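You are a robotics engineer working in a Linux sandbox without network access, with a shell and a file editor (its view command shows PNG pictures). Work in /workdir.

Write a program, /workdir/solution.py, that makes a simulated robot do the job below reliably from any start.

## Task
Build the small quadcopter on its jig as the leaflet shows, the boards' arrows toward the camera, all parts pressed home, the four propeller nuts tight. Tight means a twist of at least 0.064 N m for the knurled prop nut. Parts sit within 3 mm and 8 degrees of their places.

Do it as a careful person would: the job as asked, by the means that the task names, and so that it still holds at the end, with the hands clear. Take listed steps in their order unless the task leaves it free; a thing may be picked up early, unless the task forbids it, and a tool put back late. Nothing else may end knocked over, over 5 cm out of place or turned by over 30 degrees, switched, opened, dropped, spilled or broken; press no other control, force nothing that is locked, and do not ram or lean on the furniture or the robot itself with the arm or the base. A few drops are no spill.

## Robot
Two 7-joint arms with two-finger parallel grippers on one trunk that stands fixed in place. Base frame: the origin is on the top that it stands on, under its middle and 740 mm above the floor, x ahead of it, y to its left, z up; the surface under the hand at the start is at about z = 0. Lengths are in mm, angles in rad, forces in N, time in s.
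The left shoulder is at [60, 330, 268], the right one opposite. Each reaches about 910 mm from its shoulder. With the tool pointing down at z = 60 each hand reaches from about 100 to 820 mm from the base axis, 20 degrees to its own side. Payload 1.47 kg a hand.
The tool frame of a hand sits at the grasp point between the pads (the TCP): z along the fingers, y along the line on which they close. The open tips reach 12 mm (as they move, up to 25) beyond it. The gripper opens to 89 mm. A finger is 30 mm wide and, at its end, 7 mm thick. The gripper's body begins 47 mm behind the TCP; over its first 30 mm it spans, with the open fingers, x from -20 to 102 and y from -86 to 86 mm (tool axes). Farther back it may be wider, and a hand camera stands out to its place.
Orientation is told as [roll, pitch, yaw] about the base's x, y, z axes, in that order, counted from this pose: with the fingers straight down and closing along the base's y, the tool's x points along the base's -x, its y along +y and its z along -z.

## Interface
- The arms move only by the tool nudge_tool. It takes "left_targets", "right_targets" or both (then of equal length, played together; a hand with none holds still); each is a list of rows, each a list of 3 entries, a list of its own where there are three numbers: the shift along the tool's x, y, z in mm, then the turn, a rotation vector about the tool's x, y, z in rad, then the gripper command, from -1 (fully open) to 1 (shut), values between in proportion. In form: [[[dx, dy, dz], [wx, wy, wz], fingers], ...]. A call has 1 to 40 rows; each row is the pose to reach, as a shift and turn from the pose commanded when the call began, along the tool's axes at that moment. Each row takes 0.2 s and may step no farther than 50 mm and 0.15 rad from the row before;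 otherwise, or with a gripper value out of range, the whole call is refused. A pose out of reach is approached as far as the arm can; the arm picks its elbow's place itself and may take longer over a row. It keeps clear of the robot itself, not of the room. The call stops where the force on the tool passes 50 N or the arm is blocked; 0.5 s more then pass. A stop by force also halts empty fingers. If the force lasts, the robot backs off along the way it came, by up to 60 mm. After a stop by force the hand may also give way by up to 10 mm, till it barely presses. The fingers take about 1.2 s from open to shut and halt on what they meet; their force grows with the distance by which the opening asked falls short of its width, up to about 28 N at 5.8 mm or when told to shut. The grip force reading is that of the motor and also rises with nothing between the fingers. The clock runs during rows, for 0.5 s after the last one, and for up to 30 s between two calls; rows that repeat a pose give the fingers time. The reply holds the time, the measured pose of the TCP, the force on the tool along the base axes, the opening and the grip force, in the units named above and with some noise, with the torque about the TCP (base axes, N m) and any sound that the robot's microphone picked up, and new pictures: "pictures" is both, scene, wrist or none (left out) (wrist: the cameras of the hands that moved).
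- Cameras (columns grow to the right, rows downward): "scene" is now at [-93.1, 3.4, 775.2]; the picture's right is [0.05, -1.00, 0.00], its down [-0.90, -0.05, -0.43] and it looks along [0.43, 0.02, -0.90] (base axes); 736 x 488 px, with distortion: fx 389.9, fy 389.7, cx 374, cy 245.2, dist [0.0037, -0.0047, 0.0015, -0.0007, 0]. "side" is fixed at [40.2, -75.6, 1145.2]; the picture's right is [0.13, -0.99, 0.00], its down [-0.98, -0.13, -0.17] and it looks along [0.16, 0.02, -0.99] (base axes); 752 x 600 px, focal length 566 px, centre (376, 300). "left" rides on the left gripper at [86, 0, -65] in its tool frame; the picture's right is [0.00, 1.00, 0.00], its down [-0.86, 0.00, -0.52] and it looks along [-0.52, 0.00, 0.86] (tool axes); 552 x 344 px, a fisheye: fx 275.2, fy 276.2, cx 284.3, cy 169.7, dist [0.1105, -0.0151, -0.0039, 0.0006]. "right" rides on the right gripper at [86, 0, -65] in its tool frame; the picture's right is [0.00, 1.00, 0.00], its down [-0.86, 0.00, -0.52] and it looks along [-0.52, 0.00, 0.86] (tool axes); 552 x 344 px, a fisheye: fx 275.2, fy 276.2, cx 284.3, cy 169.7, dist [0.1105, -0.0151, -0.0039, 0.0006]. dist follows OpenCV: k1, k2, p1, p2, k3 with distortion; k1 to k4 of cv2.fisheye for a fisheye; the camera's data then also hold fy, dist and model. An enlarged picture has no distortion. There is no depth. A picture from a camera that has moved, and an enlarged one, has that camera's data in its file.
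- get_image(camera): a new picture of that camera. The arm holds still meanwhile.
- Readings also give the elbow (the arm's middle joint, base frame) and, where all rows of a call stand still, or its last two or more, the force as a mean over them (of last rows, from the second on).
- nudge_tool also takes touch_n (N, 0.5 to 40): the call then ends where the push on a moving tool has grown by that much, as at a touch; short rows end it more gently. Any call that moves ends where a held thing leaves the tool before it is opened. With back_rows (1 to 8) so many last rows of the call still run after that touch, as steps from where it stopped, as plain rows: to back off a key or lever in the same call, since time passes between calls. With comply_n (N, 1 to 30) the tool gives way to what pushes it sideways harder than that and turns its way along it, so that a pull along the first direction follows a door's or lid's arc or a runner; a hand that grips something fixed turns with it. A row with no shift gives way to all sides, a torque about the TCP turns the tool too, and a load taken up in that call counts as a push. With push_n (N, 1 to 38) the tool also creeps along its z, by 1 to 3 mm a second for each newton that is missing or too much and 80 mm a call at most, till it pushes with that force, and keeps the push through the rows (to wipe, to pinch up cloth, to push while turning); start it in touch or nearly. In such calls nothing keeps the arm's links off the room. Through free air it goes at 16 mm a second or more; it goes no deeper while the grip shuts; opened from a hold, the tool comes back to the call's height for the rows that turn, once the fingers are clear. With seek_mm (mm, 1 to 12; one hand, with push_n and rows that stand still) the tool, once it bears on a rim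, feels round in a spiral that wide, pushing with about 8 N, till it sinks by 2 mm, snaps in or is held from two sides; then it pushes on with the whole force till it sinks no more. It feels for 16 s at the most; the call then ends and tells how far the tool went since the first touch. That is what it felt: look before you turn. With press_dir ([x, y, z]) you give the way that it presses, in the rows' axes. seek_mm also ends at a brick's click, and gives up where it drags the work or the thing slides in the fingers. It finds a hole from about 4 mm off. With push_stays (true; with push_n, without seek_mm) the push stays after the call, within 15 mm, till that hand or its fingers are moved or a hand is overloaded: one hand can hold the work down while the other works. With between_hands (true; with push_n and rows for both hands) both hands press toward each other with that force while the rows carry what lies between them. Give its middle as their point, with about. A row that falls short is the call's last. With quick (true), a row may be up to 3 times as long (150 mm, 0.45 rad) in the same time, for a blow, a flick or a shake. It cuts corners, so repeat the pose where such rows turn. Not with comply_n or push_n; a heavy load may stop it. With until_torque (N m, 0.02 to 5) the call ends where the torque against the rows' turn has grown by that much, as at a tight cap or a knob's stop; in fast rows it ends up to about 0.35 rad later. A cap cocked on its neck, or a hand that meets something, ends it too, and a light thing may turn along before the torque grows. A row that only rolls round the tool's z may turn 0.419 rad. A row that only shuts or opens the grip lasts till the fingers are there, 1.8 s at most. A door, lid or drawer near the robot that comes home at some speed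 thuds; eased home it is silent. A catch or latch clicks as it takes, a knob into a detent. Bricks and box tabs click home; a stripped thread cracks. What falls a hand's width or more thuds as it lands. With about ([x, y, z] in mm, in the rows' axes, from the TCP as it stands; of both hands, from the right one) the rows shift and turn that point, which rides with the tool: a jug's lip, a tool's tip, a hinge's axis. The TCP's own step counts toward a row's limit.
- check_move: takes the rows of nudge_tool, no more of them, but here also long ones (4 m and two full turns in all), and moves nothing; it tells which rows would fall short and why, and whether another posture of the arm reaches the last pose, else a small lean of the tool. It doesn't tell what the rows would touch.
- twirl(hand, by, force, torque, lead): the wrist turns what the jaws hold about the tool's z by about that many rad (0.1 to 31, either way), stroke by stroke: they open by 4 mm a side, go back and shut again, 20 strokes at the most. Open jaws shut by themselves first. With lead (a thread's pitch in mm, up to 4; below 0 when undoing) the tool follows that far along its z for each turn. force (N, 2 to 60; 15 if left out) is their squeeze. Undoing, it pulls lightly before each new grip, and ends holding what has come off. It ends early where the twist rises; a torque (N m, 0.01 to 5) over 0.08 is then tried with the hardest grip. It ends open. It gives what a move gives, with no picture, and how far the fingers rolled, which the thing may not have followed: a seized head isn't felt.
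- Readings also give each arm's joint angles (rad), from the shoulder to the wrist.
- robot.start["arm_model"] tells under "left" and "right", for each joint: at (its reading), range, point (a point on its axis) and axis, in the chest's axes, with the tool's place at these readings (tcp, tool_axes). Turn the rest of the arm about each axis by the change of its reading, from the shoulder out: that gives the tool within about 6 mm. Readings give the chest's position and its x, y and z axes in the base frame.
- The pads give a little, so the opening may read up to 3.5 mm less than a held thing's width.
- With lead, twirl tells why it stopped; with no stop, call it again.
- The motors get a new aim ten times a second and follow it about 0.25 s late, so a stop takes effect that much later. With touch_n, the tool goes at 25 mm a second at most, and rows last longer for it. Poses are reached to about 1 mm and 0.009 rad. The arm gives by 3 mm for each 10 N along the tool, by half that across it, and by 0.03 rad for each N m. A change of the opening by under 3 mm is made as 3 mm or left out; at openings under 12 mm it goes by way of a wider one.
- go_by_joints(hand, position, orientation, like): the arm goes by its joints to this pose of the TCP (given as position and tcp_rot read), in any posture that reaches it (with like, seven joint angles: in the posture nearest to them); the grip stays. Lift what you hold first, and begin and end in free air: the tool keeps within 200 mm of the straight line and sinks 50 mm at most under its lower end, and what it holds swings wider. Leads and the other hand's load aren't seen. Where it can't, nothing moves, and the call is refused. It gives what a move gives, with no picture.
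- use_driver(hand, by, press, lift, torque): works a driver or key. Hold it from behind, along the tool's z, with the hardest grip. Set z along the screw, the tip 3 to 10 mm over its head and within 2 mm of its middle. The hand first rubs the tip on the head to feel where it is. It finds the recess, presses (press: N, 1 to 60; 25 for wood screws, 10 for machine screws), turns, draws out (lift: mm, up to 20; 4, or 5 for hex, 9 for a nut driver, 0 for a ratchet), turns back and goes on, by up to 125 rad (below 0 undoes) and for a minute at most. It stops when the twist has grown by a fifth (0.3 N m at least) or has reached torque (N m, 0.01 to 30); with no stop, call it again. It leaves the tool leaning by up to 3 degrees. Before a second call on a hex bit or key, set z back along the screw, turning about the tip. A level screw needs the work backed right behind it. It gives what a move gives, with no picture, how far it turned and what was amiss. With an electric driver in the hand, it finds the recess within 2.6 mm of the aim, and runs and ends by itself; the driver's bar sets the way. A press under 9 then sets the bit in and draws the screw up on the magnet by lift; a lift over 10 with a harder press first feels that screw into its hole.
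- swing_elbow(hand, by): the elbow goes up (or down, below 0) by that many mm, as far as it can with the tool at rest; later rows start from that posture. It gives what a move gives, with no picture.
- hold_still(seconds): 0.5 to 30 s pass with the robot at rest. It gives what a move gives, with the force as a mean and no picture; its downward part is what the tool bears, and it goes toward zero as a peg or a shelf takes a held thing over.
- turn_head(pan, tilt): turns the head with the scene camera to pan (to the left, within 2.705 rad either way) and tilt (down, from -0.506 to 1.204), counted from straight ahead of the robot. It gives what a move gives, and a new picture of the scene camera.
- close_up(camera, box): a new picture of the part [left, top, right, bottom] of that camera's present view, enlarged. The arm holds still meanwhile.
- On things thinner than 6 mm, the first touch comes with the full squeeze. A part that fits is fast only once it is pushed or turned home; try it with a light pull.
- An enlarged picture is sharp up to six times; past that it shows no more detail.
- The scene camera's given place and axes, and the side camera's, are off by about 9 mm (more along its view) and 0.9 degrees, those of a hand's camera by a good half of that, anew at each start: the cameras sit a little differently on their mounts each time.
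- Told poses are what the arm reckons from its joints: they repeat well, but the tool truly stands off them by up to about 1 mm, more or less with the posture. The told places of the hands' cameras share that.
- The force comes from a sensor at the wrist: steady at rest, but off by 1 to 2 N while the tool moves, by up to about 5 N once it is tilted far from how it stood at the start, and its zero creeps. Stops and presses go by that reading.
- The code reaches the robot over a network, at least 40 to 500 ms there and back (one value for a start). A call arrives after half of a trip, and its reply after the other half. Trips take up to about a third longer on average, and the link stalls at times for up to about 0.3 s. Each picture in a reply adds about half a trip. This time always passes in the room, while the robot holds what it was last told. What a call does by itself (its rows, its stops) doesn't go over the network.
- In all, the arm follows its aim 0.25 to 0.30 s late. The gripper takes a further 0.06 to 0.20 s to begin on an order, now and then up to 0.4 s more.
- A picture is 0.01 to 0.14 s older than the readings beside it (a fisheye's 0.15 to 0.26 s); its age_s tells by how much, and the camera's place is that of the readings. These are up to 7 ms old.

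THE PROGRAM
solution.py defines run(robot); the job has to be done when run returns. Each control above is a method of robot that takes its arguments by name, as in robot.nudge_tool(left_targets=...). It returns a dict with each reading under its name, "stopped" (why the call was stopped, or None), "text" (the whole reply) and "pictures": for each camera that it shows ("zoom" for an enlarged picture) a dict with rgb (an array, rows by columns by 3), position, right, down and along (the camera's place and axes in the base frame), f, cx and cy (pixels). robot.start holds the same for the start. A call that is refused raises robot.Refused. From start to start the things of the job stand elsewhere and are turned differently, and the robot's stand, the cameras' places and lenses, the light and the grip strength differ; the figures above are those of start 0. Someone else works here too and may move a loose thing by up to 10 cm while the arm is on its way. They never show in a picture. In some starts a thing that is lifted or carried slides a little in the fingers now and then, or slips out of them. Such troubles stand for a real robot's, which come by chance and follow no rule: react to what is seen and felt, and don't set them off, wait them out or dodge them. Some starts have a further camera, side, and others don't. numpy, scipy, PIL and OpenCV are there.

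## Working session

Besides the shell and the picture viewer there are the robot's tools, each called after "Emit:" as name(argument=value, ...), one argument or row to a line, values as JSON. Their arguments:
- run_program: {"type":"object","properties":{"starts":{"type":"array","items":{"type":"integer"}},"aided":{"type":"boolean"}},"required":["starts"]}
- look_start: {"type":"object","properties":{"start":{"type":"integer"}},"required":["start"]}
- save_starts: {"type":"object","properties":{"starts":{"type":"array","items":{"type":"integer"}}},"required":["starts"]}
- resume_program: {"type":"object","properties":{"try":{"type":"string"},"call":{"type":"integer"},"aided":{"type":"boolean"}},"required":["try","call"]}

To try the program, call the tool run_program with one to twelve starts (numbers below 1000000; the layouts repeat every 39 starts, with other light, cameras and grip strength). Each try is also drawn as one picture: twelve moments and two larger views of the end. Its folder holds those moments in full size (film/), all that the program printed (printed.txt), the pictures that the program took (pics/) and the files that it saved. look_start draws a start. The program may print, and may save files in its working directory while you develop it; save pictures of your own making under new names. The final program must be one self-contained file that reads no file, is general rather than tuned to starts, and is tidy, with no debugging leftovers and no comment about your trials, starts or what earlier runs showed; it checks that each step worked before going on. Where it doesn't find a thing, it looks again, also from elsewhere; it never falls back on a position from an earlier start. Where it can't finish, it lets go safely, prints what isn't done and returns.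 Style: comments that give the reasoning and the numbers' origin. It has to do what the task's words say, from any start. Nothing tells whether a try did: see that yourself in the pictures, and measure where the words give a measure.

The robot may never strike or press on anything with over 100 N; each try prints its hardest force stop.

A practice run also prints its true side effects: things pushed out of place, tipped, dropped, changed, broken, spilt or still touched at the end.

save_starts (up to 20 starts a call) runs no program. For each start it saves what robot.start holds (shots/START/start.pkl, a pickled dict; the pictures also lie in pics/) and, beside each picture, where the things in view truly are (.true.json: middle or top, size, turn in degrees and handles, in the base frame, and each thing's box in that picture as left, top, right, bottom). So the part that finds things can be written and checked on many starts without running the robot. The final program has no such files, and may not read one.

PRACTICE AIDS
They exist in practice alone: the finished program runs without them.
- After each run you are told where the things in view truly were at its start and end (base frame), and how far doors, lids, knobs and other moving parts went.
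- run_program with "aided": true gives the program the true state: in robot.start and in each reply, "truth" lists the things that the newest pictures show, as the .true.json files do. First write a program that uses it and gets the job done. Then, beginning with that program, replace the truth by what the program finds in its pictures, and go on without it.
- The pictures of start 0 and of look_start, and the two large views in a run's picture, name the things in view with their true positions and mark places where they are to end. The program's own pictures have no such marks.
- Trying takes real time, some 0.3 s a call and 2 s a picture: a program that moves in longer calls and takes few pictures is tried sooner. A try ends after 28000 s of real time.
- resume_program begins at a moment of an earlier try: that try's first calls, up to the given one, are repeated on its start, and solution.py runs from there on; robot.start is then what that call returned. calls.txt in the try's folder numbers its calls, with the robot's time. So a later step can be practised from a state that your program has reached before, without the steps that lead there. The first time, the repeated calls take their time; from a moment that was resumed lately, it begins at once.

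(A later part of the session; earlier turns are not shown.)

```bash
cd /workdir; cat src/60_seeing.py src/70_planning.py
```

```text
# ---------------------------------------------------------------------------------------------
# Looking: the head's camera finds things, the hands' cameras measure them.
# ---------------------------------------------------------------------------------------------

LOOK_HEIGHT = 135           # of the TCP for a look from above


class Lookout:
    """Keeps the Room up to date."""

    def __init__(self, robot, mover):
        self.robot, self.mover, self.room = robot, mover, None
        self.head_view = None
        self.scene_correction, self.scene_wood = np.eye(4), WOOD_RATIOS
        self.unexplored = np.zeros((0, 3))  # points of the table that no camera has made out
        self.dismissed = []                 # sightings of the head that a close look did not bear out

    # The first look round

    def scene_tiles(self, points, count):
        """count by count overlapping enlargements of where the head sees these points."""
        pixels = self.head_view.project(points)
        low, high = np.clip([pixels.min(0), pixels.max(0)], 0, self.head_view.size)
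        step = (high - low) / (count + 0.25)
        corners = (low + step * index for index in itertools.product(range(count), repeat=2))
        boxes = (np.r_[corner, np.minimum(corner + 1.25 * step, high)] for corner in corners)
        return [self.robot.close_up(camera="scene", box=box.tolist())["pictures"]["zoom"] for box in boxes]

    def spot_frame(self):
        """Finds the frame with the head's camera, turning the head if need be; gives pose and picture."""
        pan, tilt = self.robot.start["head pan, tilt"]
        for more_pan, more_tilt in ((0, 0), (0, -0.25), (0.6, -0.1), (-0.6, -0.1)):
            picture = self.robot.turn_head(pan=pan + more_pan, tilt=tilt + more_tilt)["pictures"]["scene"]
            self.scene_wood = wood_colour(picture["rgb"])[2]
            self.head_view = View(picture, wood=self.scene_wood)
            doubled = dict(picture, rgb=cv2.resize(picture["rgb"], None, fx=2, fy=2, interpolation=cv2.INTER_CUBIC),
                           **{key: 2 * picture[key] for key in ("f", "cx", "cy")})
            rough = find_frame(View(doubled, wood=self.scene_wood))[1]
            if rough is not None:
                picture, = self.scene_tiles(carry(rough, ring_of(140, 0)), 1)
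                merit, frame = find_frame(View(picture, wood=self.scene_wood))
                if merit > LEAST_MERIT:
                    return frame, picture
        raise Trouble("the frame is not to be seen")

    def survey(self):
        """Finds the frame, the leaflet and the parts."""
        mover = self.mover
        for arm in mover.arms:
            # The hands start high up, so they can swing aside at once.
            arm.swing(mover.parking(arm), arm.kin.posture(mover.parking(arm)))
        rough, picture = self.spot_frame()
        leaflet = find_leaflet(self.head_view, rough)
        self.room = mover.room = Room(rough, leaflet, [arm.kin.base for arm in mover.arms])
        for arm in mover.arms:
            mover.travel(arm, mover.parking(arm))
        tiles = self.scene_tiles(self.room.table_points(40), 3)
        self.take_up(min(mover.arms, key=lambda arm: mover.arm_cost(arm, rough)))
        # The frame as the hand measured it tells how the head's camera is off.
        view, frame = View(picture), self.room.frame
        start = rough if frame[0, 0] < 0 else rough @ turn(z=np.pi)
        seen = refine([view], FRAME, frame, (6, 6, 9, 0.012, 0.012, 0.012), view.pose, start, (3, 2, 1.5, 1, 1, 0.7))
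        self.scene_correction = frame @ inverse(seen.pose)
        self.take_in_scene(tiles)

    def take_up(self, arm):
        """Makes this the working arm. The first time, finds how its camera sits, and the frame.

        Four pictures with the hand turned tell the two apart.
        """
        self.mover.use(arm)
        if arm.frame is not None:
            return
        frame, shots = self.room.frame, []
        away = np.arctan2(*(frame[:3, 3] - arm.kin.base)[1::-1])
        for angle, aside in ((-2.3, 35), (-0.8, -35), (0.8, 35), (2.3, -35)):
            for nearer in (0, 50, 100):
                tool = (shift(frame[0, 3], frame[1, 3], 160) @ turn(z=away) @ shift(-nearer, aside)
                        @ turn(z=angle + np.pi) @ FINGERS_DOWN)
                if self.mover.workable(arm, tool):
                    self.mover.travel(arm, tool)
                    shots.append((arm.pose, arm.photo(frame[:3, 3], 120)))
                    break
        arm.mount, arm.frame = hand_eye(shots, self.room.assembly(), frame)
        arm.wood = np.median([wood_colour(picture["rgb"])[2] for _, picture in shots], axis=0)
        self.room.frame = arm.frame

    # Keeping track of the loose parts

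    def take_in(self, views, kinds, barred=()):
        """Looks for these kinds in the views, and forgets parts that are not where they were."""
        room, found, shown = self.room, [], []
        masks = [room.masked(view) for view in views]
        for (view, masked), part in itertools.product(zip(views, masks), room.loose):
            if view.lookup(~masked, part.cloud()[::10]).mean() > 0.8:
                merit, pose = locate(view, part.kind, swivelled(part.kind, part.pose, (-0.1, 0, 0.1)), 12)
                found.append(Part(part.kind, pose, merit))
                shown.append(part)
        room.loose = [part for part in room.loose if part not in shown]
        for kind in [kind for kind in KINDS if kind in kinds or any(p.kind is kind and p.merit < 0.5 for p in found)]:
            for view, masked in zip(views, masks):
                found += sightings(view, kind, lambda points: room.on_table(points) & ~view.lookup(masked, points))
        # A large part that convinces goes first, since a patch on it may look like a small one.
        for part in sorted(found, key=lambda part: -part.merit - (part.merit > 0.5 and part.kind.radius > 25)):
            rivals = room.loose + [other for other in barred if other.kind is part.kind]
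            if (part.merit > LEAST_MERIT and room.on_table(part.centre()[None])[0]
                    and not any(overlap(part, other) for other in rivals)):
                room.add(part)

    def take_in_scene(self, tiles):
        room = self.room
        views = [View(picture, self.scene_correction, wood=self.scene_wood) for picture in tiles]
        self.take_in(views, KINDS, self.dismissed)
        room.overviews, room.last_sight = [room.sight(view) for view in views], None
        points = room.table_points(12)
        self.unexplored = points[~np.any([view.lookup(room.known(view), points) for view in views], axis=0)]

    def look_down_on(self, point, dislike=lambda direction, slant: 0.0, height=LOOK_HEIGHT):
        """Brings a hand camera over a point and gives its arm.

        dislike rates the direction from the point to the camera and how slanted the sight is.
        """
        mover, options = self.mover, []
        for arm, yaw, back in itertools.product(mover.arms, np.arange(16) * np.pi / 8, (0, 60, -50, 125)):
            tool = shift(point[0], point[1], height) @ turn(z=yaw) @ FINGERS_DOWN @ shift(back)
            slant = np.arctan2(86 + back, height + 65)
            options.append((mover.arm_cost(arm, tool) + abs(back) / 40 + dislike(yaw + np.pi, slant), arm, tool))
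        possible = ((arm, tool) for _, arm, tool in sorted(options, key=lambda option: option[0])
                    if self.room.clearance(carry(tool, mover.hand_points(arm))) > 15
                    and not any(solid.hides(np.array([point]), carry(tool, HAND_CAMERA[:3, 3]))[0]
                                for solid in self.room.tall)
                    and mover.workable(arm, tool))
        for arm, tool in itertools.islice(possible, 4):
            try:
                self.take_up(arm)
                mover.travel(arm, tool)
                return arm
            except Trouble as trouble:
                print(f"Trying another view: {trouble}.")
        raise Trouble("no hand camera gets there")

    def look_round(self, arm, point, radius, kind):
        view = arm.view(point, radius)
        self.take_in([view], [kind] + self.room.wanting())
        self.room.last_sight = self.room.sight(view)

    def explore(self, kind):
        """Looks with a hand at the largest patch of table, near the jig, that has not been made out."""
        points = self.unexplored
        near = spatial.KDTree(points).query_ball_point(points, 90)
        best = np.argmax([len(patch) for patch in near] - np.linalg.norm(points - self.room.frame[:3, 3], axis=1) / 5)
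        self.unexplored = np.delete(points, near[best], axis=0)
        try:
            self.look_round(self.look_down_on(points[best], height=220), points[best], 140, kind)
        except Trouble as trouble:
            print(f"A patch of the table stays unseen: {trouble}.")

    def find(self, kind):
        """A loose part of this kind, measured.

        If none is known, the head looks again. Then come the doubtful sightings, and the patches
        of the table that the head cannot make out; and all that once more.
        """
        mover, scans = self.mover, 0
        for _ in range(80):
            known = [part for part in self.room.loose if part.kind is kind and (scans or part.merit > FAIR_MERIT)]
            if known:
                try:
                    return self.examine(min(known, key=lambda part: mover.arm_cost(mover.active or mover.arms[0], part.pose)
                                            - 100 * min(part.merit, SURE_MERIT)))
                except Trouble as trouble:
                    print(f"Looking on: {trouble}.")
            elif scans and len(self.unexplored):
                self.explore(kind)
            elif scans < 2:
                self.dismissed = [] if scans else self.dismissed
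                mover.use(None)
                self.take_in_scene(self.scene_tiles(self.room.table_points(40), 3))
                scans += 1
            else:
                break
        raise Hopeless(f"no {kind.name} is to be seen")

    def examine(self, part):
        """Measures a loose part and its surroundings from close by; gives it as it is now."""
        if part.measured:
            return part
        kind, place = part.kind, part.centre()
        try:
            arm = self.look_down_on(place, self.dislike_for(part, []))
            self.look_round(arm, place, 110, kind)
            found = [other for other in self.room.loose
                     if other.kind is kind and other.merit > FAIR_MERIT
                     and np.linalg.norm(other.centre() - place) < 25]
            if not found:
                raise Trouble(f"the {kind.name} is not where it was seen")
            part, views = found[0], []
            for _ in range(4):
                if views:
                    arm = self.look_down_on(part.centre(), self.dislike_for(part, views))
                views.append(arm.view(part.centre(), kind.radius + 10))
                if measure(part, views):
                    part.measured = True
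                    return part
            raise Trouble(f"the {kind.name} cannot be made out")
        except Trouble:
            self.dismissed.append(part)
            self.room.loose = [other for other in self.room.loose if other.kind is not kind or not overlap(other, part)]
            raise

    @staticmethod
    def dislike_for(part, views):
        """Another look should come from another side; the receiver's LED shows in a slanted one."""
        earlier = [np.arctan2(*(view.eye - part.centre())[1::-1]) for view in views]
        face = np.arctan2(part.pose[1, 1], part.pose[0, 1])

        def dislike(direction, slant):
            cost = sum(4 * np.cos(direction - other) for other in earlier)
            if part.kind is RECEIVER and lean(part.pose) > 1:
                cost += 4 * abs(np.cos(2 * (direction - face))) + 10 * abs(slant - 0.65)
            return cost
        return dislike




# ---------------------------------------------------------------------------------------------
# Choosing how to take a part and where to set it.
# ---------------------------------------------------------------------------------------------

MARGINS = (5.0, 0.0), (2.5, 3.0)    # room for each finger beside the part, and what it costs
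RELEASE_MARGIN = 2.5
TIPPED = np.radians(12)             # a part stood up is let go this far from upright; it rights itself
EASY_COST = 14                      # beyond it, a way round by a free spot of the table is weighed too
FINISHED_RADIUS = 135               # of the quadcopter with its guards

# pose: the tool's, in the part's axes. width: the part's, between the pads.
Grip = collections.namedtuple("Grip", "cost pose width")


def finger_pose(width, x, z, tilt):
    """The tool's pose with the +x corner of its tips at (x, 0, z), tilted about y."""
    return shift(x, 0, z) @ turn(y=tilt) @ FINGERS_DOWN @ shift(FINGER_HALF_WIDTH, 0, -tip_reach(width))


def is_lying(part):
    return lean(part.pose) > 0.3


def upright_grips(kind, tilts=(0.0,)):
    """The grips for a part that stands as it is mounted. Tilted ones reach nearer to the arm's base."""
    grips = []
    for (angle, width, tips), tilt in itertools.product(kind.sides, tilts):
        if tilt:
            # A tilted finger is centred on the part 5 mm above its low corner.
            variants = [(12 * tilt, 5 / np.tan(2 * tilt), flip) for flip in (0, np.pi)]
        else:
            # The receiver sits so near a standoff that the fingers may have to take it off centre.
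            variants = [(0.2 * abs(aside), FINGER_HALF_WIDTH + aside, 0)
                        for aside in ((0, -2.5, 2.5) if kind is RECEIVER else (0,))]
        grips += [Grip(cost + (width - kind.sides[0][1]) / 15,
                       turn(z=angle) @ finger_pose(width, corner, tips, tilt) @ turn(z=flip), width)
                  for cost, corner, flip in variants]
    return grips


def lying_grips(kind, slants):
    """The grips for a part that lies on its +x side; slant is the tool's angle from the part's z."""
    grips, width = [], kind.sides[0][1]
    for slant, flip in itertools.product(slants, (0, np.pi)):
        if kind is ANTENNA:
            # The fingers take its head, whose middle is 58.2 mm from its foot.
            depth, along = 7.4, 58.2 + (FINGER_HALF_WIDTH if slant > 1.5 else -7.4 / np.tan(2 * slant))
        else:
            # The tips' other corner has to clear the table when the part stands.
            depth = kind.cloud[:, 0].max() - 0.7
            along = (2 * FINGER_HALF_WIDTH * np.sin(slant - TIPPED) + 0.7) / np.cos(TIPPED)
            along = along if slant < 1.5 else kind.middle[2] + FINGER_HALF_WIDTH
        grips.append(Grip(5 * abs(slant - slants[0]), finger_pose(width, depth, along, -slant) @ turn(z=flip), width))
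    return grips


class Move:
    """An arm takes a part with a grip, opened by margin a side, and sets it at goal."""

    def __init__(self, cost, arm, part, grip, margin, goal):
        self.cost, self.arm, self.part, self.margin, self.goal = cost, arm, part, margin, goal
        self.kind, self.grip, self.width = part.kind, grip.pose, grip.width
        self.after = goal                   # how a part that is set on the table comes to rest
        self.seat = self.on_frame = None    # for a move onto the frame: the goal in the frame's axes


class Planner:
    def __init__(self, mover):
        self.mover, self.room = mover, mover.room

    def best_move(self, part, grips, goals):
        """The cheapest move of a part to one of these poses, which lie at one place; or None."""
        mover, room = self.mover, self.room
        here, there = (room.cloud_near(carry(pose, part.kind.middle), [part]) for pose in (part.pose, goals[0]))
        picks, known, best, rivals = [], {}, None, 0
        for grip, (margin, dearer) in itertools.product(grips, MARGINS):
            tool = part.pose @ grip.pose
            cost = grip.cost + dearer + room.risk(tool, grip.width + 2 * margin, grip.width, here)
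            picks += [(cost + mover.arm_cost(arm, tool), arm, grip, margin) for arm in mover.arms if cost < np.inf]

        def setting_cost(arm, grip, goal):
            tool = goal @ grip.pose
            key = grip.width, *np.rint(tool[:3] * [20, 20, 20, 1]).ravel()
            if key not in known:
                known[key] = room.risk(tool, grip.width + 2 * RELEASE_MARGIN, grip.width, there)
            return known[key] + mover.arm_cost(arm, tool) - ARM_CHANGE_COST * (arm is not mover.active)

        for cost, arm, grip, margin in sorted(picks, key=lambda pick: pick[0]):
            if best and (cost > best.cost or rivals > 5):
                break
            if not mover.workable(arm, part.pose @ grip.pose):
                continue
            rivals += best is not None
            for more, goal in sorted(((setting_cost(arm, grip, goal), goal) for goal in goals), key=lambda e: e[0]):
                if cost + more >= (best.cost if best else np.inf):
                    break
                if mover.workable(arm, goal @ grip.pose):
                    best = Move(cost + more, arm, part, grip, margin, goal)
        return best

    def to_seat(self, part, seat):
        """The move onto a seat. The antenna is taken on a slant, so that the hand can raise it."""
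        grips = lying_grips(part.kind, (0.55, 0.68)) if is_lying(part) else upright_grips(part.kind)
        move = self.best_move(part, grips, [self.room.frame @ pose for pose in seat.poses])
        if move:
            move.seat, move.on_frame = seat, inverse(self.room.frame) @ move.goal
        return move

    def free_spots(self, part):
        """The table's roomiest spots in easy reach, apart from one another."""
        mover, room = self.mover, self.room
        points = room.table_points(12)
        taken = np.vstack([points[~room.seen_free(points)]] + [other.cloud()[::10] for other in room.likely()])
        from_frame = np.linalg.norm(points - room.frame[:3, 3], axis=1)
        roominess = np.min([spatial.KDTree(taken[:, :2]).query(points[:, :2])[0], from_frame - FINISHED_RADIUS]
                           + [solid.distance(points) for solid in room.rack.values()]
                           + [solid.distance(points) - 60 for solid in room.tall], axis=0)
        costs = from_frame / 150 - np.minimum(roominess, 90) / 8
        # Beside and behind the head's post the arms hardly get through.
        costs[(roominess < part.kind.radius + 12) | (points[:, 0] < 140)] = np.inf
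        for i in np.flatnonzero(costs < np.inf):
            costs[i] += min(mover.arm_cost(arm, shift(*points[i])) for arm in mover.arms)
        for _ in range(5):
            spot = points[costs.argmin()]
            if costs.min() < np.inf:
                yield spot * [1, 1, 0]
            costs[np.linalg.norm(points - spot, axis=1) < 90] = np.inf

    def to_table(self, part, seat=None, stand_up=False):
        """A move to a free spot. With a seat, the part can go on from there, which counts in the cost."""
        kind = part.kind
        if not is_lying(part):
            grips, let_go, rest = upright_grips(kind, (0, 0.2, 0.35, 0.5, 0.65)), np.eye(4), np.eye(4)
        elif stand_up:
            edge = shift(kind.cloud[:, 0].max())
            grips, let_go, rest = lying_grips(kind, (0.7, 0.83)), edge @ turn(y=TIPPED) @ inverse(edge), np.eye(4)
        else:
            grips, let_go, rest = lying_grips(kind, (np.pi / 2, 1.3)), kind.rests[0], kind.rests[0]
        for spot in self.free_spots(part):
            origin = shift(*-carry(rest, kind.middle)[:2])
            places = [shift(*spot) @ turn(z=angle) @ origin for angle in np.arange(12) * np.pi / 6]
            while places:
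                move = self.best_move(part, grips, [place @ let_go for place in places])
                if move is None:
                    break
                move.after = move.goal @ inverse(let_go) @ rest
                onward = self.cost_from(part, move.after, seat) if seat else 0
                if onward < 2 * EASY_COST:
                    move.cost += onward
                    return move
                places = [place for place in places if not np.allclose(place @ let_go, move.goal)]
        return None

    def direct_move(self, part, seat):
        """The move to the seat, or the one that stands the part up if it has to stand first."""
        if is_lying(part) and part.kind is not ANTENNA:
            return self.to_table(part, seat, stand_up=True)
        return self.to_seat(part, seat)

    def cost_from(self, part, pose, seat):
        """What the way to its seat would cost if the part lay at this pose."""
        now, part.pose = part.pose, pose
        move = self.direct_move(part, seat)
        part.pose = now
        return move.cost if move else np.inf

    def next_move(self, part, seat):
        """The move that brings a part to its seat, or nearer to that; or None."""
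        move = self.direct_move(part, seat)
        if move is None or move.cost > EASY_COST:
            detour = self.to_table(part, seat)
            if detour and (move is None or detour.cost < move.cost - 6):
                move = detour
        return move

    def neighbours(self, part, within):
        """The loose parts that lie within that many mm of this one, seen from above; the nearest first."""
        tree = spatial.KDTree(part.cloud()[:, :2])
        gaps = [(tree.query(other.cloud()[:, :2], distance_upper_bound=within)[0].min(), other)
                for other in self.room.likely() if other is not part and self.room.needed(other.kind)]
        return [other for gap, other in sorted(gaps, key=lambda entry: entry[0]) if gap < within]

    def crowding(self, seat):
        """The loose parts that a part on this seat would touch or shut in."""
        future = Part(seat.kind, self.room.frame @ seat.poses[0])
        touched, near = self.neighbours(future, 4), self.neighbours(future, 25)
        self.room.mounted.append(Part(seat.kind, seat.poses[0]))
        crowded = [other for other in near if other in touched or not (
            is_lying(other) or self.best_move(other, upright_grips(other.kind), [other.pose]))]
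        self.room.mounted.pop()
        return crowded
```

```bash
cd /workdir; cat src/75_handling.py src/80_job.py dev/hooks.py; cat lg.sh build.sh; cat dev/exp7.py
```

```text
# ---------------------------------------------------------------------------------------------
# Handling a part: every step is checked by the fingers, the wrist's force or a picture.
# ---------------------------------------------------------------------------------------------

TIGHT = 0.064               # N m, as the task asks
THREAD_PITCH = 0.8          # of the M5 shafts


class Hands:
    def __init__(self, mover, lookout):
        self.mover, self.lookout, self.room = mover, lookout, mover.room
        self.held = None                    # the Move whose part has left the table and not arrived

    # Taking and carrying

    @staticmethod
    def holds(move):
        """The pads give, so the opening reads up to 3.5 mm under the part's width."""
        if move.arm.squeeze < 8:
            move.arm.set_opening(0)
        return -4.5 < move.arm.width - move.width < 1.5

    def check_hold(self, move):
        if not self.holds(move):
            raise Trouble(f"the {move.kind.name} has slipped out")

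    def ban(self, move, tool, reason):
        """Keeps the planner from choosing this pose of the hand again."""
        self.mover.failed.append((move.arm, tool))
        raise Trouble(reason)

    def pick(self, move):
        arm, part, kind = move.arm, move.part, move.kind
        tool, opening = part.pose @ move.grip, move.width + 2 * move.margin
        part.measured = False               # whatever happens now, it needs a new look afterwards
        self.lookout.take_up(arm)
        self.mover.travel(arm, self.mover.lifted(arm, tool))
        if not arm.can_glide(tool):
            self.ban(move, tool, f"the {arm.side} arm cannot get down to the {kind.name}")
        # A last look from just above, in the posture of the grasp, takes out the arm's own error
        # and shows whether someone has moved the part meanwhile.
        tips = carry(tool, hand_model(move.width, move.width)[1])[:, 2].min()
        rise = max(part.cloud()[:, 2].max(), 20) + 12 - tips
        if not arm.glide(arm.aim, shift(z=rise) @ tool, opening=opening, pace=25):
            self.ban(move, tool, f"the hand was stopped above the {kind.name}")
        view = arm.view(part.centre(), kind.radius + 8)
        slack = 1.5, 1.5, 0.2, 0.002, 0.002, 0.01 if kind.period else 0.001
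        fit = best_fit(view, kind.shape, [part.pose], 4, slack)
        if fit.share < 0.5:
            raise Trouble(f"the {kind.name} has moved")
        part.pose = fit.pose
        tool = part.pose @ move.grip
        arm.glide(shift(z=rise - 7) @ tool, pace=10)
        if not arm.glide(tool, pace=2.5, touch_n=4):
            if arm.pose[2, 3] - tool[2, 3] > 2:
                self.ban(move, tool, f"the fingers met something beside the {kind.name}")
            arm.glide(shift(z=1.0) @ arm.pose)
        arm.set_opening(0)
        if not self.holds(move):
            arm.set_opening(opening)
            self.ban(move, tool, f"the fingers missed the {kind.name}")
        # The pads centre the part between them; along x and z it is where it lay.
        move.grip = move.grip @ shift(*(inverse(tool) @ arm.pose)[:3, 3] * [1, 0, 1])
        self.room.loose.remove(part)
        self.held = move
        arm.glide(shift(z=14) @ arm.aim, pace=5)
        self.check_hold(move)

    def carry_over(self, move, height):
        """Carries the part to that height above its goal."""
        arm, tool, load = move.arm, move.goal @ move.grip, carry(inverse(move.grip), move.kind.cloud)
        self.mover.travel(arm, self.mover.lifted(arm, tool, load), load)
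        self.check_hold(move)
        arrived = arm.glide(shift(z=height) @ tool, pace=5, touch_n=8)
        self.check_hold(move)
        if not arrived:
            self.ban(move, tool, f"the {move.kind.name} was stopped on its way down")

    @staticmethod
    def measure_grip(move, view):
        """Finds in a picture how the part sits in the fingers; it may have slid or swung there."""
        arm = move.arm
        pads, expected = arm.pose @ shift(z=tip_reach(move.width) - 5), arm.pose @ inverse(move.grip)
        poses = [shift(z=-drop) @ pads @ turn(y=swing) @ inverse(pads) @ expected
                 for drop in (0, 2, 4, 7) for swing in (0, -0.07, 0.07, -0.15, 0.15)]
        fit = best_fit(view, move.kind.shape, poses, 3, (1.0, 0.5, 0.5, 0.004, 0.008, 0.005), pads)
        if fit.share > 0.4:
            move.grip = inverse(fit.pose) @ arm.pose

    # Setting down on the table

    def put_down(self, move, insist=False):
        arm, part = move.arm, move.part
        self.carry_over(move, 25)
        self.measure_grip(move, arm.view(carry(arm.pose @ inverse(move.grip), move.kind.middle), move.kind.radius + 8))
        tool = move.goal @ move.grip
        arm.glide(shift(z=8) @ tool, pace=10)
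        if not arm.glide(shift(z=-1.5) @ tool, pace=0.8, touch_n=2.5):
            if arm.pose[2, 3] - tool[2, 3] > 4 and not insist:
                self.ban(move, tool, f"something lies under the {move.kind.name}")
            arm.glide(shift(z=0.5) @ arm.pose)
        arm.set_opening(move.width + 2 * move.margin)
        self.held, part.pose = None, move.after
        self.room.loose.append(part)
        arm.glide(shift(z=35) @ arm.aim, pace=12)

    def recover(self):
        """Empties the hand after a trouble: puts the part back, or notes where it must have fallen."""
        move = self.held
        if move is None:
            return
        arm, part = move.arm, move.part
        arm.set_opening(0)
        if self.holds(move):
            move.goal = move.after = part.pose
            try:
                self.put_down(move, insist=True)
                return
            except Trouble:
                if self.holds(move):
                    raise
        way = carry(arm.pose @ inverse(move.grip), move.kind.middle) - part.centre()
        self.room.loose.append(Part(move.kind, shift(*way[:2]) @ part.pose))
        self.held, self.mover.failed = None, []

    # Mounting

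    def align(self, move):
        """Measures the part in the fingers and its seat in one picture, so that the camera's error cancels."""
        arm, kind = move.arm, move.kind
        held = carry(arm.pose @ inverse(move.grip), kind.middle)
        view = arm.view((held + move.goal[:3, 3] + [0, 0, move.seat.entry]) / 2, max(kind.radius + 10, 36))
        self.measure_grip(move, view)
        view.screens += placed(kind.shape, arm.pose @ inverse(move.grip))
        slack = 1, 1, 0.4, 0.001, 0.001, 0.002
        frame = refine([view], self.room.assembly(), arm.frame, slack, shift(*move.goal[:3, 3])).pose
        move.goal = frame @ move.on_frame

    def height_on_seat(self, move, expected):
        """How far above its place a picture shows the part; inf if it does not show it there."""
        arm, kind = move.arm, move.kind
        view = arm.view(carry(move.goal, kind.middle), max(kind.radius + 10, 36))
        view.screens += placed(self.room.assembly(), move.goal @ inverse(move.on_frame))
        poses = [shift(z=height) @ move.goal for height in (expected, *np.arange(0, move.seat.entry + 2, 2.5))]
        fit = best_fit(view, kind.shape, poses, 1.5, (0.5, 0.5, 1.5, 0.01, 0.01, 0.03 if kind.period else 0.001))
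        return fit.pose[2, 3] - move.goal[2, 3] if fit.share > 0.4 else np.inf

    def clear_of(self, move, height):
        """Lifts the open fingers till their tips are that high above the part's place."""
        rise = move.goal[2, 3] + height - move.arm.lowest()
        if rise > 1:
            move.arm.glide(shift(z=rise) @ move.arm.aim, pace=8)

    def insert(self, move):
        """Leads the part onto its seat and lets go. Tells whether it has snapped in already.

        A picture is least sure along its sight, so further tries are shifted that way.
        """
        arm, seat, kind = move.arm, move.seat, move.kind
        self.carry_over(move, seat.entry + 14)
        for offset in (0, 0, 1.2, -1.2, 2.4, -2.4):
            self.align(move)
            tool = shift(*levelled(arm.aim)[:3, 0] * offset) @ move.goal @ move.grip
            arm.glide(shift(z=seat.entry + 3) @ tool, pace=5)
            # The arm gives under the push, so the aim lies deeper.
            if arm.glide(shift(z=-2 - 0.7 * seat.push) @ tool, pace=1.2, touch_n=seat.push):
                arm.glide(shift(z=arm.pose[2, 3] - tool[2, 3]) @ tool, pace=4)
            snapped = arm.heard_snap()
            self.check_hold(move)
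            if arm.pose[2, 3] - tool[2, 3] < seat.let_go:
                arm.set_opening(move.width + 2 * RELEASE_MARGIN)
                self.clear_of(move, (kind.press[1] if kind.press else kind.cloud[:, 2].max()) + 11)
                if self.height_on_seat(move, seat.rest) < seat.rest + 2.5:
                    self.held = None
                    return snapped
                arm.glide(shift(z=seat.rest) @ tool, pace=2.5, touch_n=4)
                arm.set_opening(0)
            print(f"The {kind.name} did not go down; leading it on anew.")
            arm.glide(shift(z=seat.entry + 14) @ tool, pace=5)
            self.check_hold(move)
        raise Trouble(f"the {kind.name} does not go onto its seat")

    @staticmethod
    def upright_over(move, height, opening):
        """The tool's pose with the fingers straight down and their tips that high above the part's place."""
        aside = (move.goal @ inverse(move.on_frame))[:3, 0] * move.seat.aside
        return shift(*move.goal[:3, 3] + aside + [0, 0, height + tip_reach(opening)]) @ levelled(move.arm.aim)

    def press(self, move):
        """Presses the part with the fingertips, harder step by step, till it snaps past its catch.

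        The catches take 17 to 28 N. The arm gives on a slant, so each step takes back the drift.
        """
        arm, (opening, height) = move.arm, move.kind.press
        home = self.upright_over(move, height, opening)
        arm.glide(shift(z=max(11, arm.lowest() - move.goal[2, 3] - height)) @ home, pace=15)
        arm.glide(shift(z=5.5) @ home, pace=5)
        arm.set_opening(opening)
        idle, aim = arm.force, home
        for _ in range(12):
            push = arm.force - idle
            aim = shift(*(home - arm.pose)[:2, 3] + 0.15 * push[:2], -np.clip((40 - push[2]) / 5, 1.5, 3.5)) @ aim
            arm.glide(aim, pace=1.5)
            snapped, left = arm.heard_snap(), arm.pose[2, 3] - home[2, 3]
            if snapped or arm.reply["stopped"] or (arm.force - idle)[2] > 36 or left < -5:
                break
        arm.glide(shift(z=left) @ home, pace=4)
        if arm.width > opening + 5:
            arm.set_opening(move.width + 2 * RELEASE_MARGIN)
        arm.glide(shift(z=12) @ home, pace=5)
        if not snapped and abs(left) > 3:
            raise Hopeless(f"the {move.kind.name} cannot be pressed home")

    def bears_twist(self, move):
        """Turns a nut on in small steps with the hardest grip. Tells whether it took the twist asked for."""
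        arm = move.arm
        idle = arm.twist
        arm.set_opening(0)
        for _ in range(16):
            # A step adds 0.02 to 0.1 N m on a nut that is down.
            arm.glide(*[arm.aim @ turn(z=0.012)] * 3)
            if arm.twist - idle > 1.3 * TIGHT:
                break
        tight = arm.twist - idle > 1.3 * TIGHT
        arm.set_opening(move.width + 8)
        return tight

    def tighten(self, move):
        """Runs a nut down. The fingers follow the thread and start anew each time, to stay off the blades."""
        arm = move.arm
        for _ in range(6):
            arm.glide(self.upright_over(move, 6.5, move.width), opening=move.width + 8, pace=8)
            if arm.twirl(by=31, force=15, torque=1.17 * TIGHT, lead=THREAD_PITCH):
                arm.glide(self.upright_over(move, 4, move.width), pace=8)
                if self.bears_twist(move):
                    self.clear_of(move, 25)
                    if self.height_on_seat(move, 0) < 2.5:
                        return
        raise Hopeless("the nut does not run down tight")


# ---------------------------------------------------------------------------------------------
# The job.
# ---------------------------------------------------------------------------------------------

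class Job:
    def __init__(self, robot):
        self.mover = Mover(robot)
        self.lookout = Lookout(robot, self.mover)
        self.planner = self.hands = None

    def survey(self):
        self.lookout.survey()
        self.planner, self.hands = Planner(self.mover), Hands(self.mover, self.lookout)

    def clear_away(self, parts):
        """The move that takes the first of these parts that can be gripped to a free spot, or None."""
        moves = (self.planner.to_table(self.lookout.examine(part)) for part in parts)
        return next(filter(None, moves), None)

    def next_move(self, seat):
        """The next move toward having a part on this seat. What is in the way goes first."""
        planner = self.planner
        move = self.clear_away(planner.crowding(seat))
        if move is None:
            part = self.lookout.find(seat.kind)
            leaning_on_it = [other for other in planner.neighbours(part, 2) if other.kind is ANTENNA]
            move = (self.clear_away(leaning_on_it) or planner.next_move(part, seat)
                    or self.clear_away(planner.neighbours(part, 40)))
            if move is None:
                part.measured, self.mover.failed = False, []
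                raise Trouble(f"the {seat.kind.name} cannot be gripped")
        return move

    def bring(self, seat):
        """Brings a part onto a seat. Gives that move, and whether the part snapped in."""
        self.mover.failed = []
        for _ in range(20):
            try:
                move = self.next_move(seat)
                self.hands.pick(move)
                if move.seat:
                    return move, self.hands.insert(move)
                self.hands.put_down(move)
            except Trouble as trouble:
                print(f"Trying anew: {trouble}.")
                self.hands.recover()
        raise Hopeless(f"the {seat.kind.name} cannot be brought to its seat")

    def mount(self, seat):
        move, snapped = self.bring(seat)
        if seat.kind.press and not snapped:
            self.hands.press(move)
        if seat.kind is NUT:
            self.hands.tighten(move)
        self.mover.room.mounted.append(Part(seat.kind, move.on_frame))

    def withdraw(self):
        """Sets down what is still held and parks the working arm."""
        if self.hands:
            self.hands.recover()
            self.mover.use(None)


def run(robot):
    job, to_do = Job(robot), list(SEATS)
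    try:
        job.survey()
        while to_do:
            job.mount(to_do[0])
            print(f"Mounted: {to_do.pop(0).name}.")
    except (Trouble, Hopeless, robot.Refused) as reason:
        print(f"Stopping, since {reason}. Not done: {'; '.join(seat.name for seat in to_do)}.")
    try:
        job.withdraw()
    except (Trouble, robot.Refused) as reason:
        print(f"The hand is not parked, since {reason}.")


# ---- development hooks ----
import os, pickle, time, sys
np.set_printoptions(precision=2, suppress=True, linewidth=170)
os.makedirs('dbg', exist_ok=True)
LOG = open('log.txt', 'a'); START = int(os.getcwd().split('start')[-1]) if 'start' in os.getcwd() else -1
class Logged:
    def __init__(s, robot, n=0, start=None): s._r = robot; s.n = n; s.start = start or robot.start; s.Refused = robot.Refused; s.t = 0; s.t0 = time.time(); s.truth = None
    def __getstate__(s): return {'n': s.n, 'start': s.start, 'truth': None}
    def __getattr__(s, name):
        if name.startswith('_'): raise AttributeError(name)
        f = getattr(s._r, name)
        def call(**k):
            try: r = f(**k)
            except s.Refused as e: log('REFUSED', name, e); raise
            s.n += 1
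            s.t = r.get('time_s', s.t)
            if r.get('truth'): s.truth = r['truth']
            extra = [l for l in r['text'].split('\n') if l and not l.startswith(('left', 'right', 'chest', 'head', 'time_s', 'picture', 'truth')) and name not in ('close_up', 'turn_head') and 'every row is in reach' not in l and not ('touch_n' in k and 'has grown' in l)]
            if extra: log(name, [e[:170] for e in extra])
            if name == 'check_move' and 'short' in r['text']: log(r['text'])
            return r
        return call
R = None
def log(*a): _print(f'[{R.n} {R.t:.0f}s {time.time()-R.t0:.0f}r]', *a, flush=True, file=LOG)
_print = print
def print(*a):
    log('>>>>', *a)
    if not a[0].startswith('Mounted'): _print(a[0][:200])
def overlay(view, items, name):
    im = np.clip(view.rgb * min(2.5, 110 / view.rgb.mean()), 0, 255).astype(np.uint8)
    for shape, pose in items:
        for u, v in view.edges_of(shape, pose, 1.0)[1]: cv2.circle(im, (int(u * 16), int(v * 16)), 10, (0, 255, 255), -1, cv2.LINE_AA, 4)
    cv2.imwrite(f'dbg/{R.n:04d}_{name}.jpg', im[..., ::-1])
DEG = np.array([1, 1, 1, 57.3, 57.3, 57.3])
def logfit(who, fit, view, shape, pose, axes, more=''):
    ax = shift(*pose[:3, 3]) if axes is None else axes
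    log(f'  fit {who} {fit.share:.2f}', as_step(inverse(ax) @ fit.pose @ inverse(pose) @ ax) * DEG, more); overlay(view, [(shape, fit.pose)], who)
_refine, _best_fit = refine, best_fit
def refine(views, shape, pose, slack, axes=None, *a, **k):
    fit = _refine(views, shape, pose, slack, axes, *a, **k); who = sys._getframe(1).f_code.co_name
    if who not in ('hand_eye', 'best_fit', '<listcomp>'): logfit(who, fit, views[-1], shape, pose, axes)
    return fit
def best_fit(view, shape, poses, reach, slack, axes=None):
    fit = _best_fit(view, shape, poses, reach, slack, axes); who = sys._getframe(1).f_code.co_name
    kind = next(k for k in KINDS if k.shape is shape)
    logfit(who, fit, view, shape, poses[0], axes, f'colour {colour_share(view, kind, fit.pose):.2f}')
    pickle.dump(dict(pose=view.pose, kind=KINDS.index(kind), poses=poses, reach=reach, slack=slack, axes=axes, who=who, wood=view.wood,
                     screens=[(s.is_round, s.pose, s.half, s.bore, s.edges) for s in view.screens], f=view.f, centre=view.centre,
                     jpg=cv2.imencode('.png', view.rgb.astype(np.uint8))[1]), open(f'dbg/{R.n:04d}_{who}.pkl', 'wb'))
    return fit
def traced(owner, name, show):
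    f = getattr(owner, name) if not isinstance(owner, dict) else owner[name]
    static = not isinstance(owner, dict) and isinstance(owner.__dict__[name], staticmethod)
    def g(*a, **k):
        t = time.time(); r = f(*a, **k); x = show(r, *a, **k)
        if x is not None: log(name, x, f'({time.time()-t:.0f}r)')
        return r
    if isinstance(owner, dict): owner[name] = g
    else: setattr(owner, name, staticmethod(g) if static else g)
def brief(p): return f"{p.kind.name[:4]}{np.rint(p.centre()).astype(int).tolist()}{p.merit*100:.0f}".replace(' ', '')
def movetext(m): return m and f"{m.arm.side} {brief(m.part)} cost {m.cost:.1f} w {m.width} margin {m.margin} lean {np.pi-lean(m.part.pose@m.grip):.2f}->{np.pi-lean(m.goal@m.grip):.2f} goal {m.goal[:3,3]} {'seat' if m.seat else 'TABLE'}"
def glidetext(r, arm, *poses, **k):
    if 'touch_n' in k or not r:
        return f"    {'ok  ' if r else 'stop'} touch {k.get('touch_n')} off {(arm.pose - poses[-1])[:3, 3]} F {arm.reply[arm.side + '_ft_force']} w {arm.width} sq {arm.squeeze}"
    if len(poses) == 3: return f'    twist {arm.twist} w {arm.width}'
traced(globals(), 'hand_eye', lambda r, *a: (as_step(inverse(HAND_CAMERA) @ r[0] @ HAND_CAMERA) * DEG, r[1][:3, 3], round(heading(r[1]) * 57.3, 2)))
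traced(globals(), 'arrow_turn', lambda r, *a: round(float(r[0]), 2))
traced(globals(), 'led_turn', lambda r, *a: round(float(r[0]), 2))
traced(Lookout, 'take_in_scene', lambda r, b, *a: ' '.join(brief(p) for p in sorted(b.room.loose, key=lambda p: p.kind.name)))
traced(Lookout, 'look_round', lambda r, b, arm, pt, *a: f'{arm.side} {np.rint(pt)} ' + ' '.join(brief(p) for p in b.room.loose if np.linalg.norm(p.centre() - pt) < 140))
traced(Job, 'next_move', lambda r, *a: movetext(r) or 'none')
traced(Hands, 'pick', lambda r, j, m: f'width {m.arm.width} force {m.arm.squeeze}')
traced(Arm, 'glide', glidetext)
traced(Arm, 'swing', lambda r, arm, pose, q: None if r else f'FAILED to {pose[:3, 3]} at {arm.pose[:3, 3]}')
traced(Arm, 'twirl', lambda r, arm, **k: f'{r} at {arm.pose[:3, 3]}')
class P(pickle.Pickler):
    def persistent_id(s, o):
        if isinstance(o, Kind): return ('k', KINDS.index(o))
        if isinstance(o, Seat): return ('s', SEATS.index(o))
        if isinstance(o, type) and o.__name__ in globals() and globals()[o.__name__] is o: return ('c', o.__name__)
class U(pickle.Unpickler):
    def persistent_load(s, i): return KINDS[i[1]] if i[0] == 'k' else SEATS[i[1]] if i[0] == 's' else globals()[i[1]]
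def checkpoint(job, i):
    room = job.mover.room
    for v in [x[0] for x in room.overviews + ([room.last_sight] if room.last_sight else [])]:
        v._fields, v._tints, v.rgb, v.smooth = {}, None, None, None
    job.lookout.head_view._fields, job.lookout.head_view._tints = {}, None
    P(open(f'dbg/state_{R.n}.pkl', 'wb')).dump((job, i))
    log('==== step', i, SEATS[i].name if i < len(SEATS) else 'end')
def begin(robot, resume):
    global R
    if resume:
        job, i = U(open(f'/workdir/runs/{resume[0]}/dbg/state_{resume[1]}.pkl', 'rb')).load(); R = job.lookout.robot
        R._r, R.Refused, R.t, R.t0 = robot, robot.Refused, 0, time.time()
        return job, i
    R = Logged(robot); job = Job(R); job.survey()
    return job, 0
RESUME, STEPS = None, range(20)
def run(robot):
    job, first = begin(robot, RESUME)
    try:
        for i in STEPS:
            if i >= first: checkpoint(job, i); job.mount(SEATS[i])
    except (Trouble, Hopeless, robot.Refused) as reason:
        print(f'STOPPING at {i}: {reason}')
    job.withdraw(); log('==== end')
#!/bin/bash
# lg.sh run [from call] [to call] [extra exclude regex]
grep -v "stopped in row\|the force on\|fit measure \|arrow_turn\|touch 8 .*ok\|ok .*touch 8 \|ok .*touch 4 \|${4:-ZZZ}" /workdir/runs/$1/log.txt | sed 's/^\[\([0-9]*\) [0-9]*s \([0-9]*\)r\]/\1 \2r/; s/glide  *//; s/ ([0-9]*r)//; s/  */ /g' | awk -v a=${2:-0} -v b=${3:-99999} '$1>=a && $1<=b' | cut -c1-${W:-150}
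#!/bin/bash
# build.sh [extra dev file]  -> solution.py
cd /workdir; cat src/*.py $@ > solution.py; python3 -m py_compile solution.py
# survey only; on start 0 also probe the robot's own keep-out round the post
def run(robot):
    job, _ = begin(robot, None); checkpoint(job, 0)
    if START != 39: return
    mover = job.mover; out = []
    for arm in mover.arms[1:]:
        mover.use(arm)
        for yaw in (np.pi, np.pi / 2 + .3, -np.pi / 2 - .3):
            here = shift(260, -60, 130) @ turn(z=yaw + np.pi) @ FINGERS_DOWN
            try: mover.travel(arm, here)
            except Trouble as t: log('no', yaw, t); continue
            for az in (-90, -60, -30, 0, 30, 60):
                res = []
                for r in (80, 95, 110, 125, 140, 160):
                    at = shift(r * np.cos(np.radians(az)), r * np.sin(np.radians(az)), 0) @ turn(z=yaw + np.pi) @ FINGERS_DOWN
                    t = R._r.check_move(**arm._rows([shift(260, 0, 130) @ turn(z=yaw + np.pi) @ FINGERS_DOWN, shift(z=130) @ at, shift(z=26) @ at], 1000))['text']
                    res.append('ok' if 'fall short' not in t else t.split('fall short: ')[1].replace('the arm would meet the', '').replace('no clear posture reaches the last pose from here', 'NO').replace(' mm and 0.0 rad', '')[:48])
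                log(f'yaw {yaw:.1f} az {az}', res)
        arm.glide(shift(700, 0, 0) @ arm.aim) if False else None
        far = shift(0, -330, 0) @ shift(200, -120, 400) @ FINGERS_DOWN
    mover.travel(arm, shift(300, -330, 300) @ FINGERS_DOWN)
    arm.glide(shift(100, -330, 300) @ FINGERS_DOWN); log(arm.reply['stopped'], arm.reply['text'][-500:])
```

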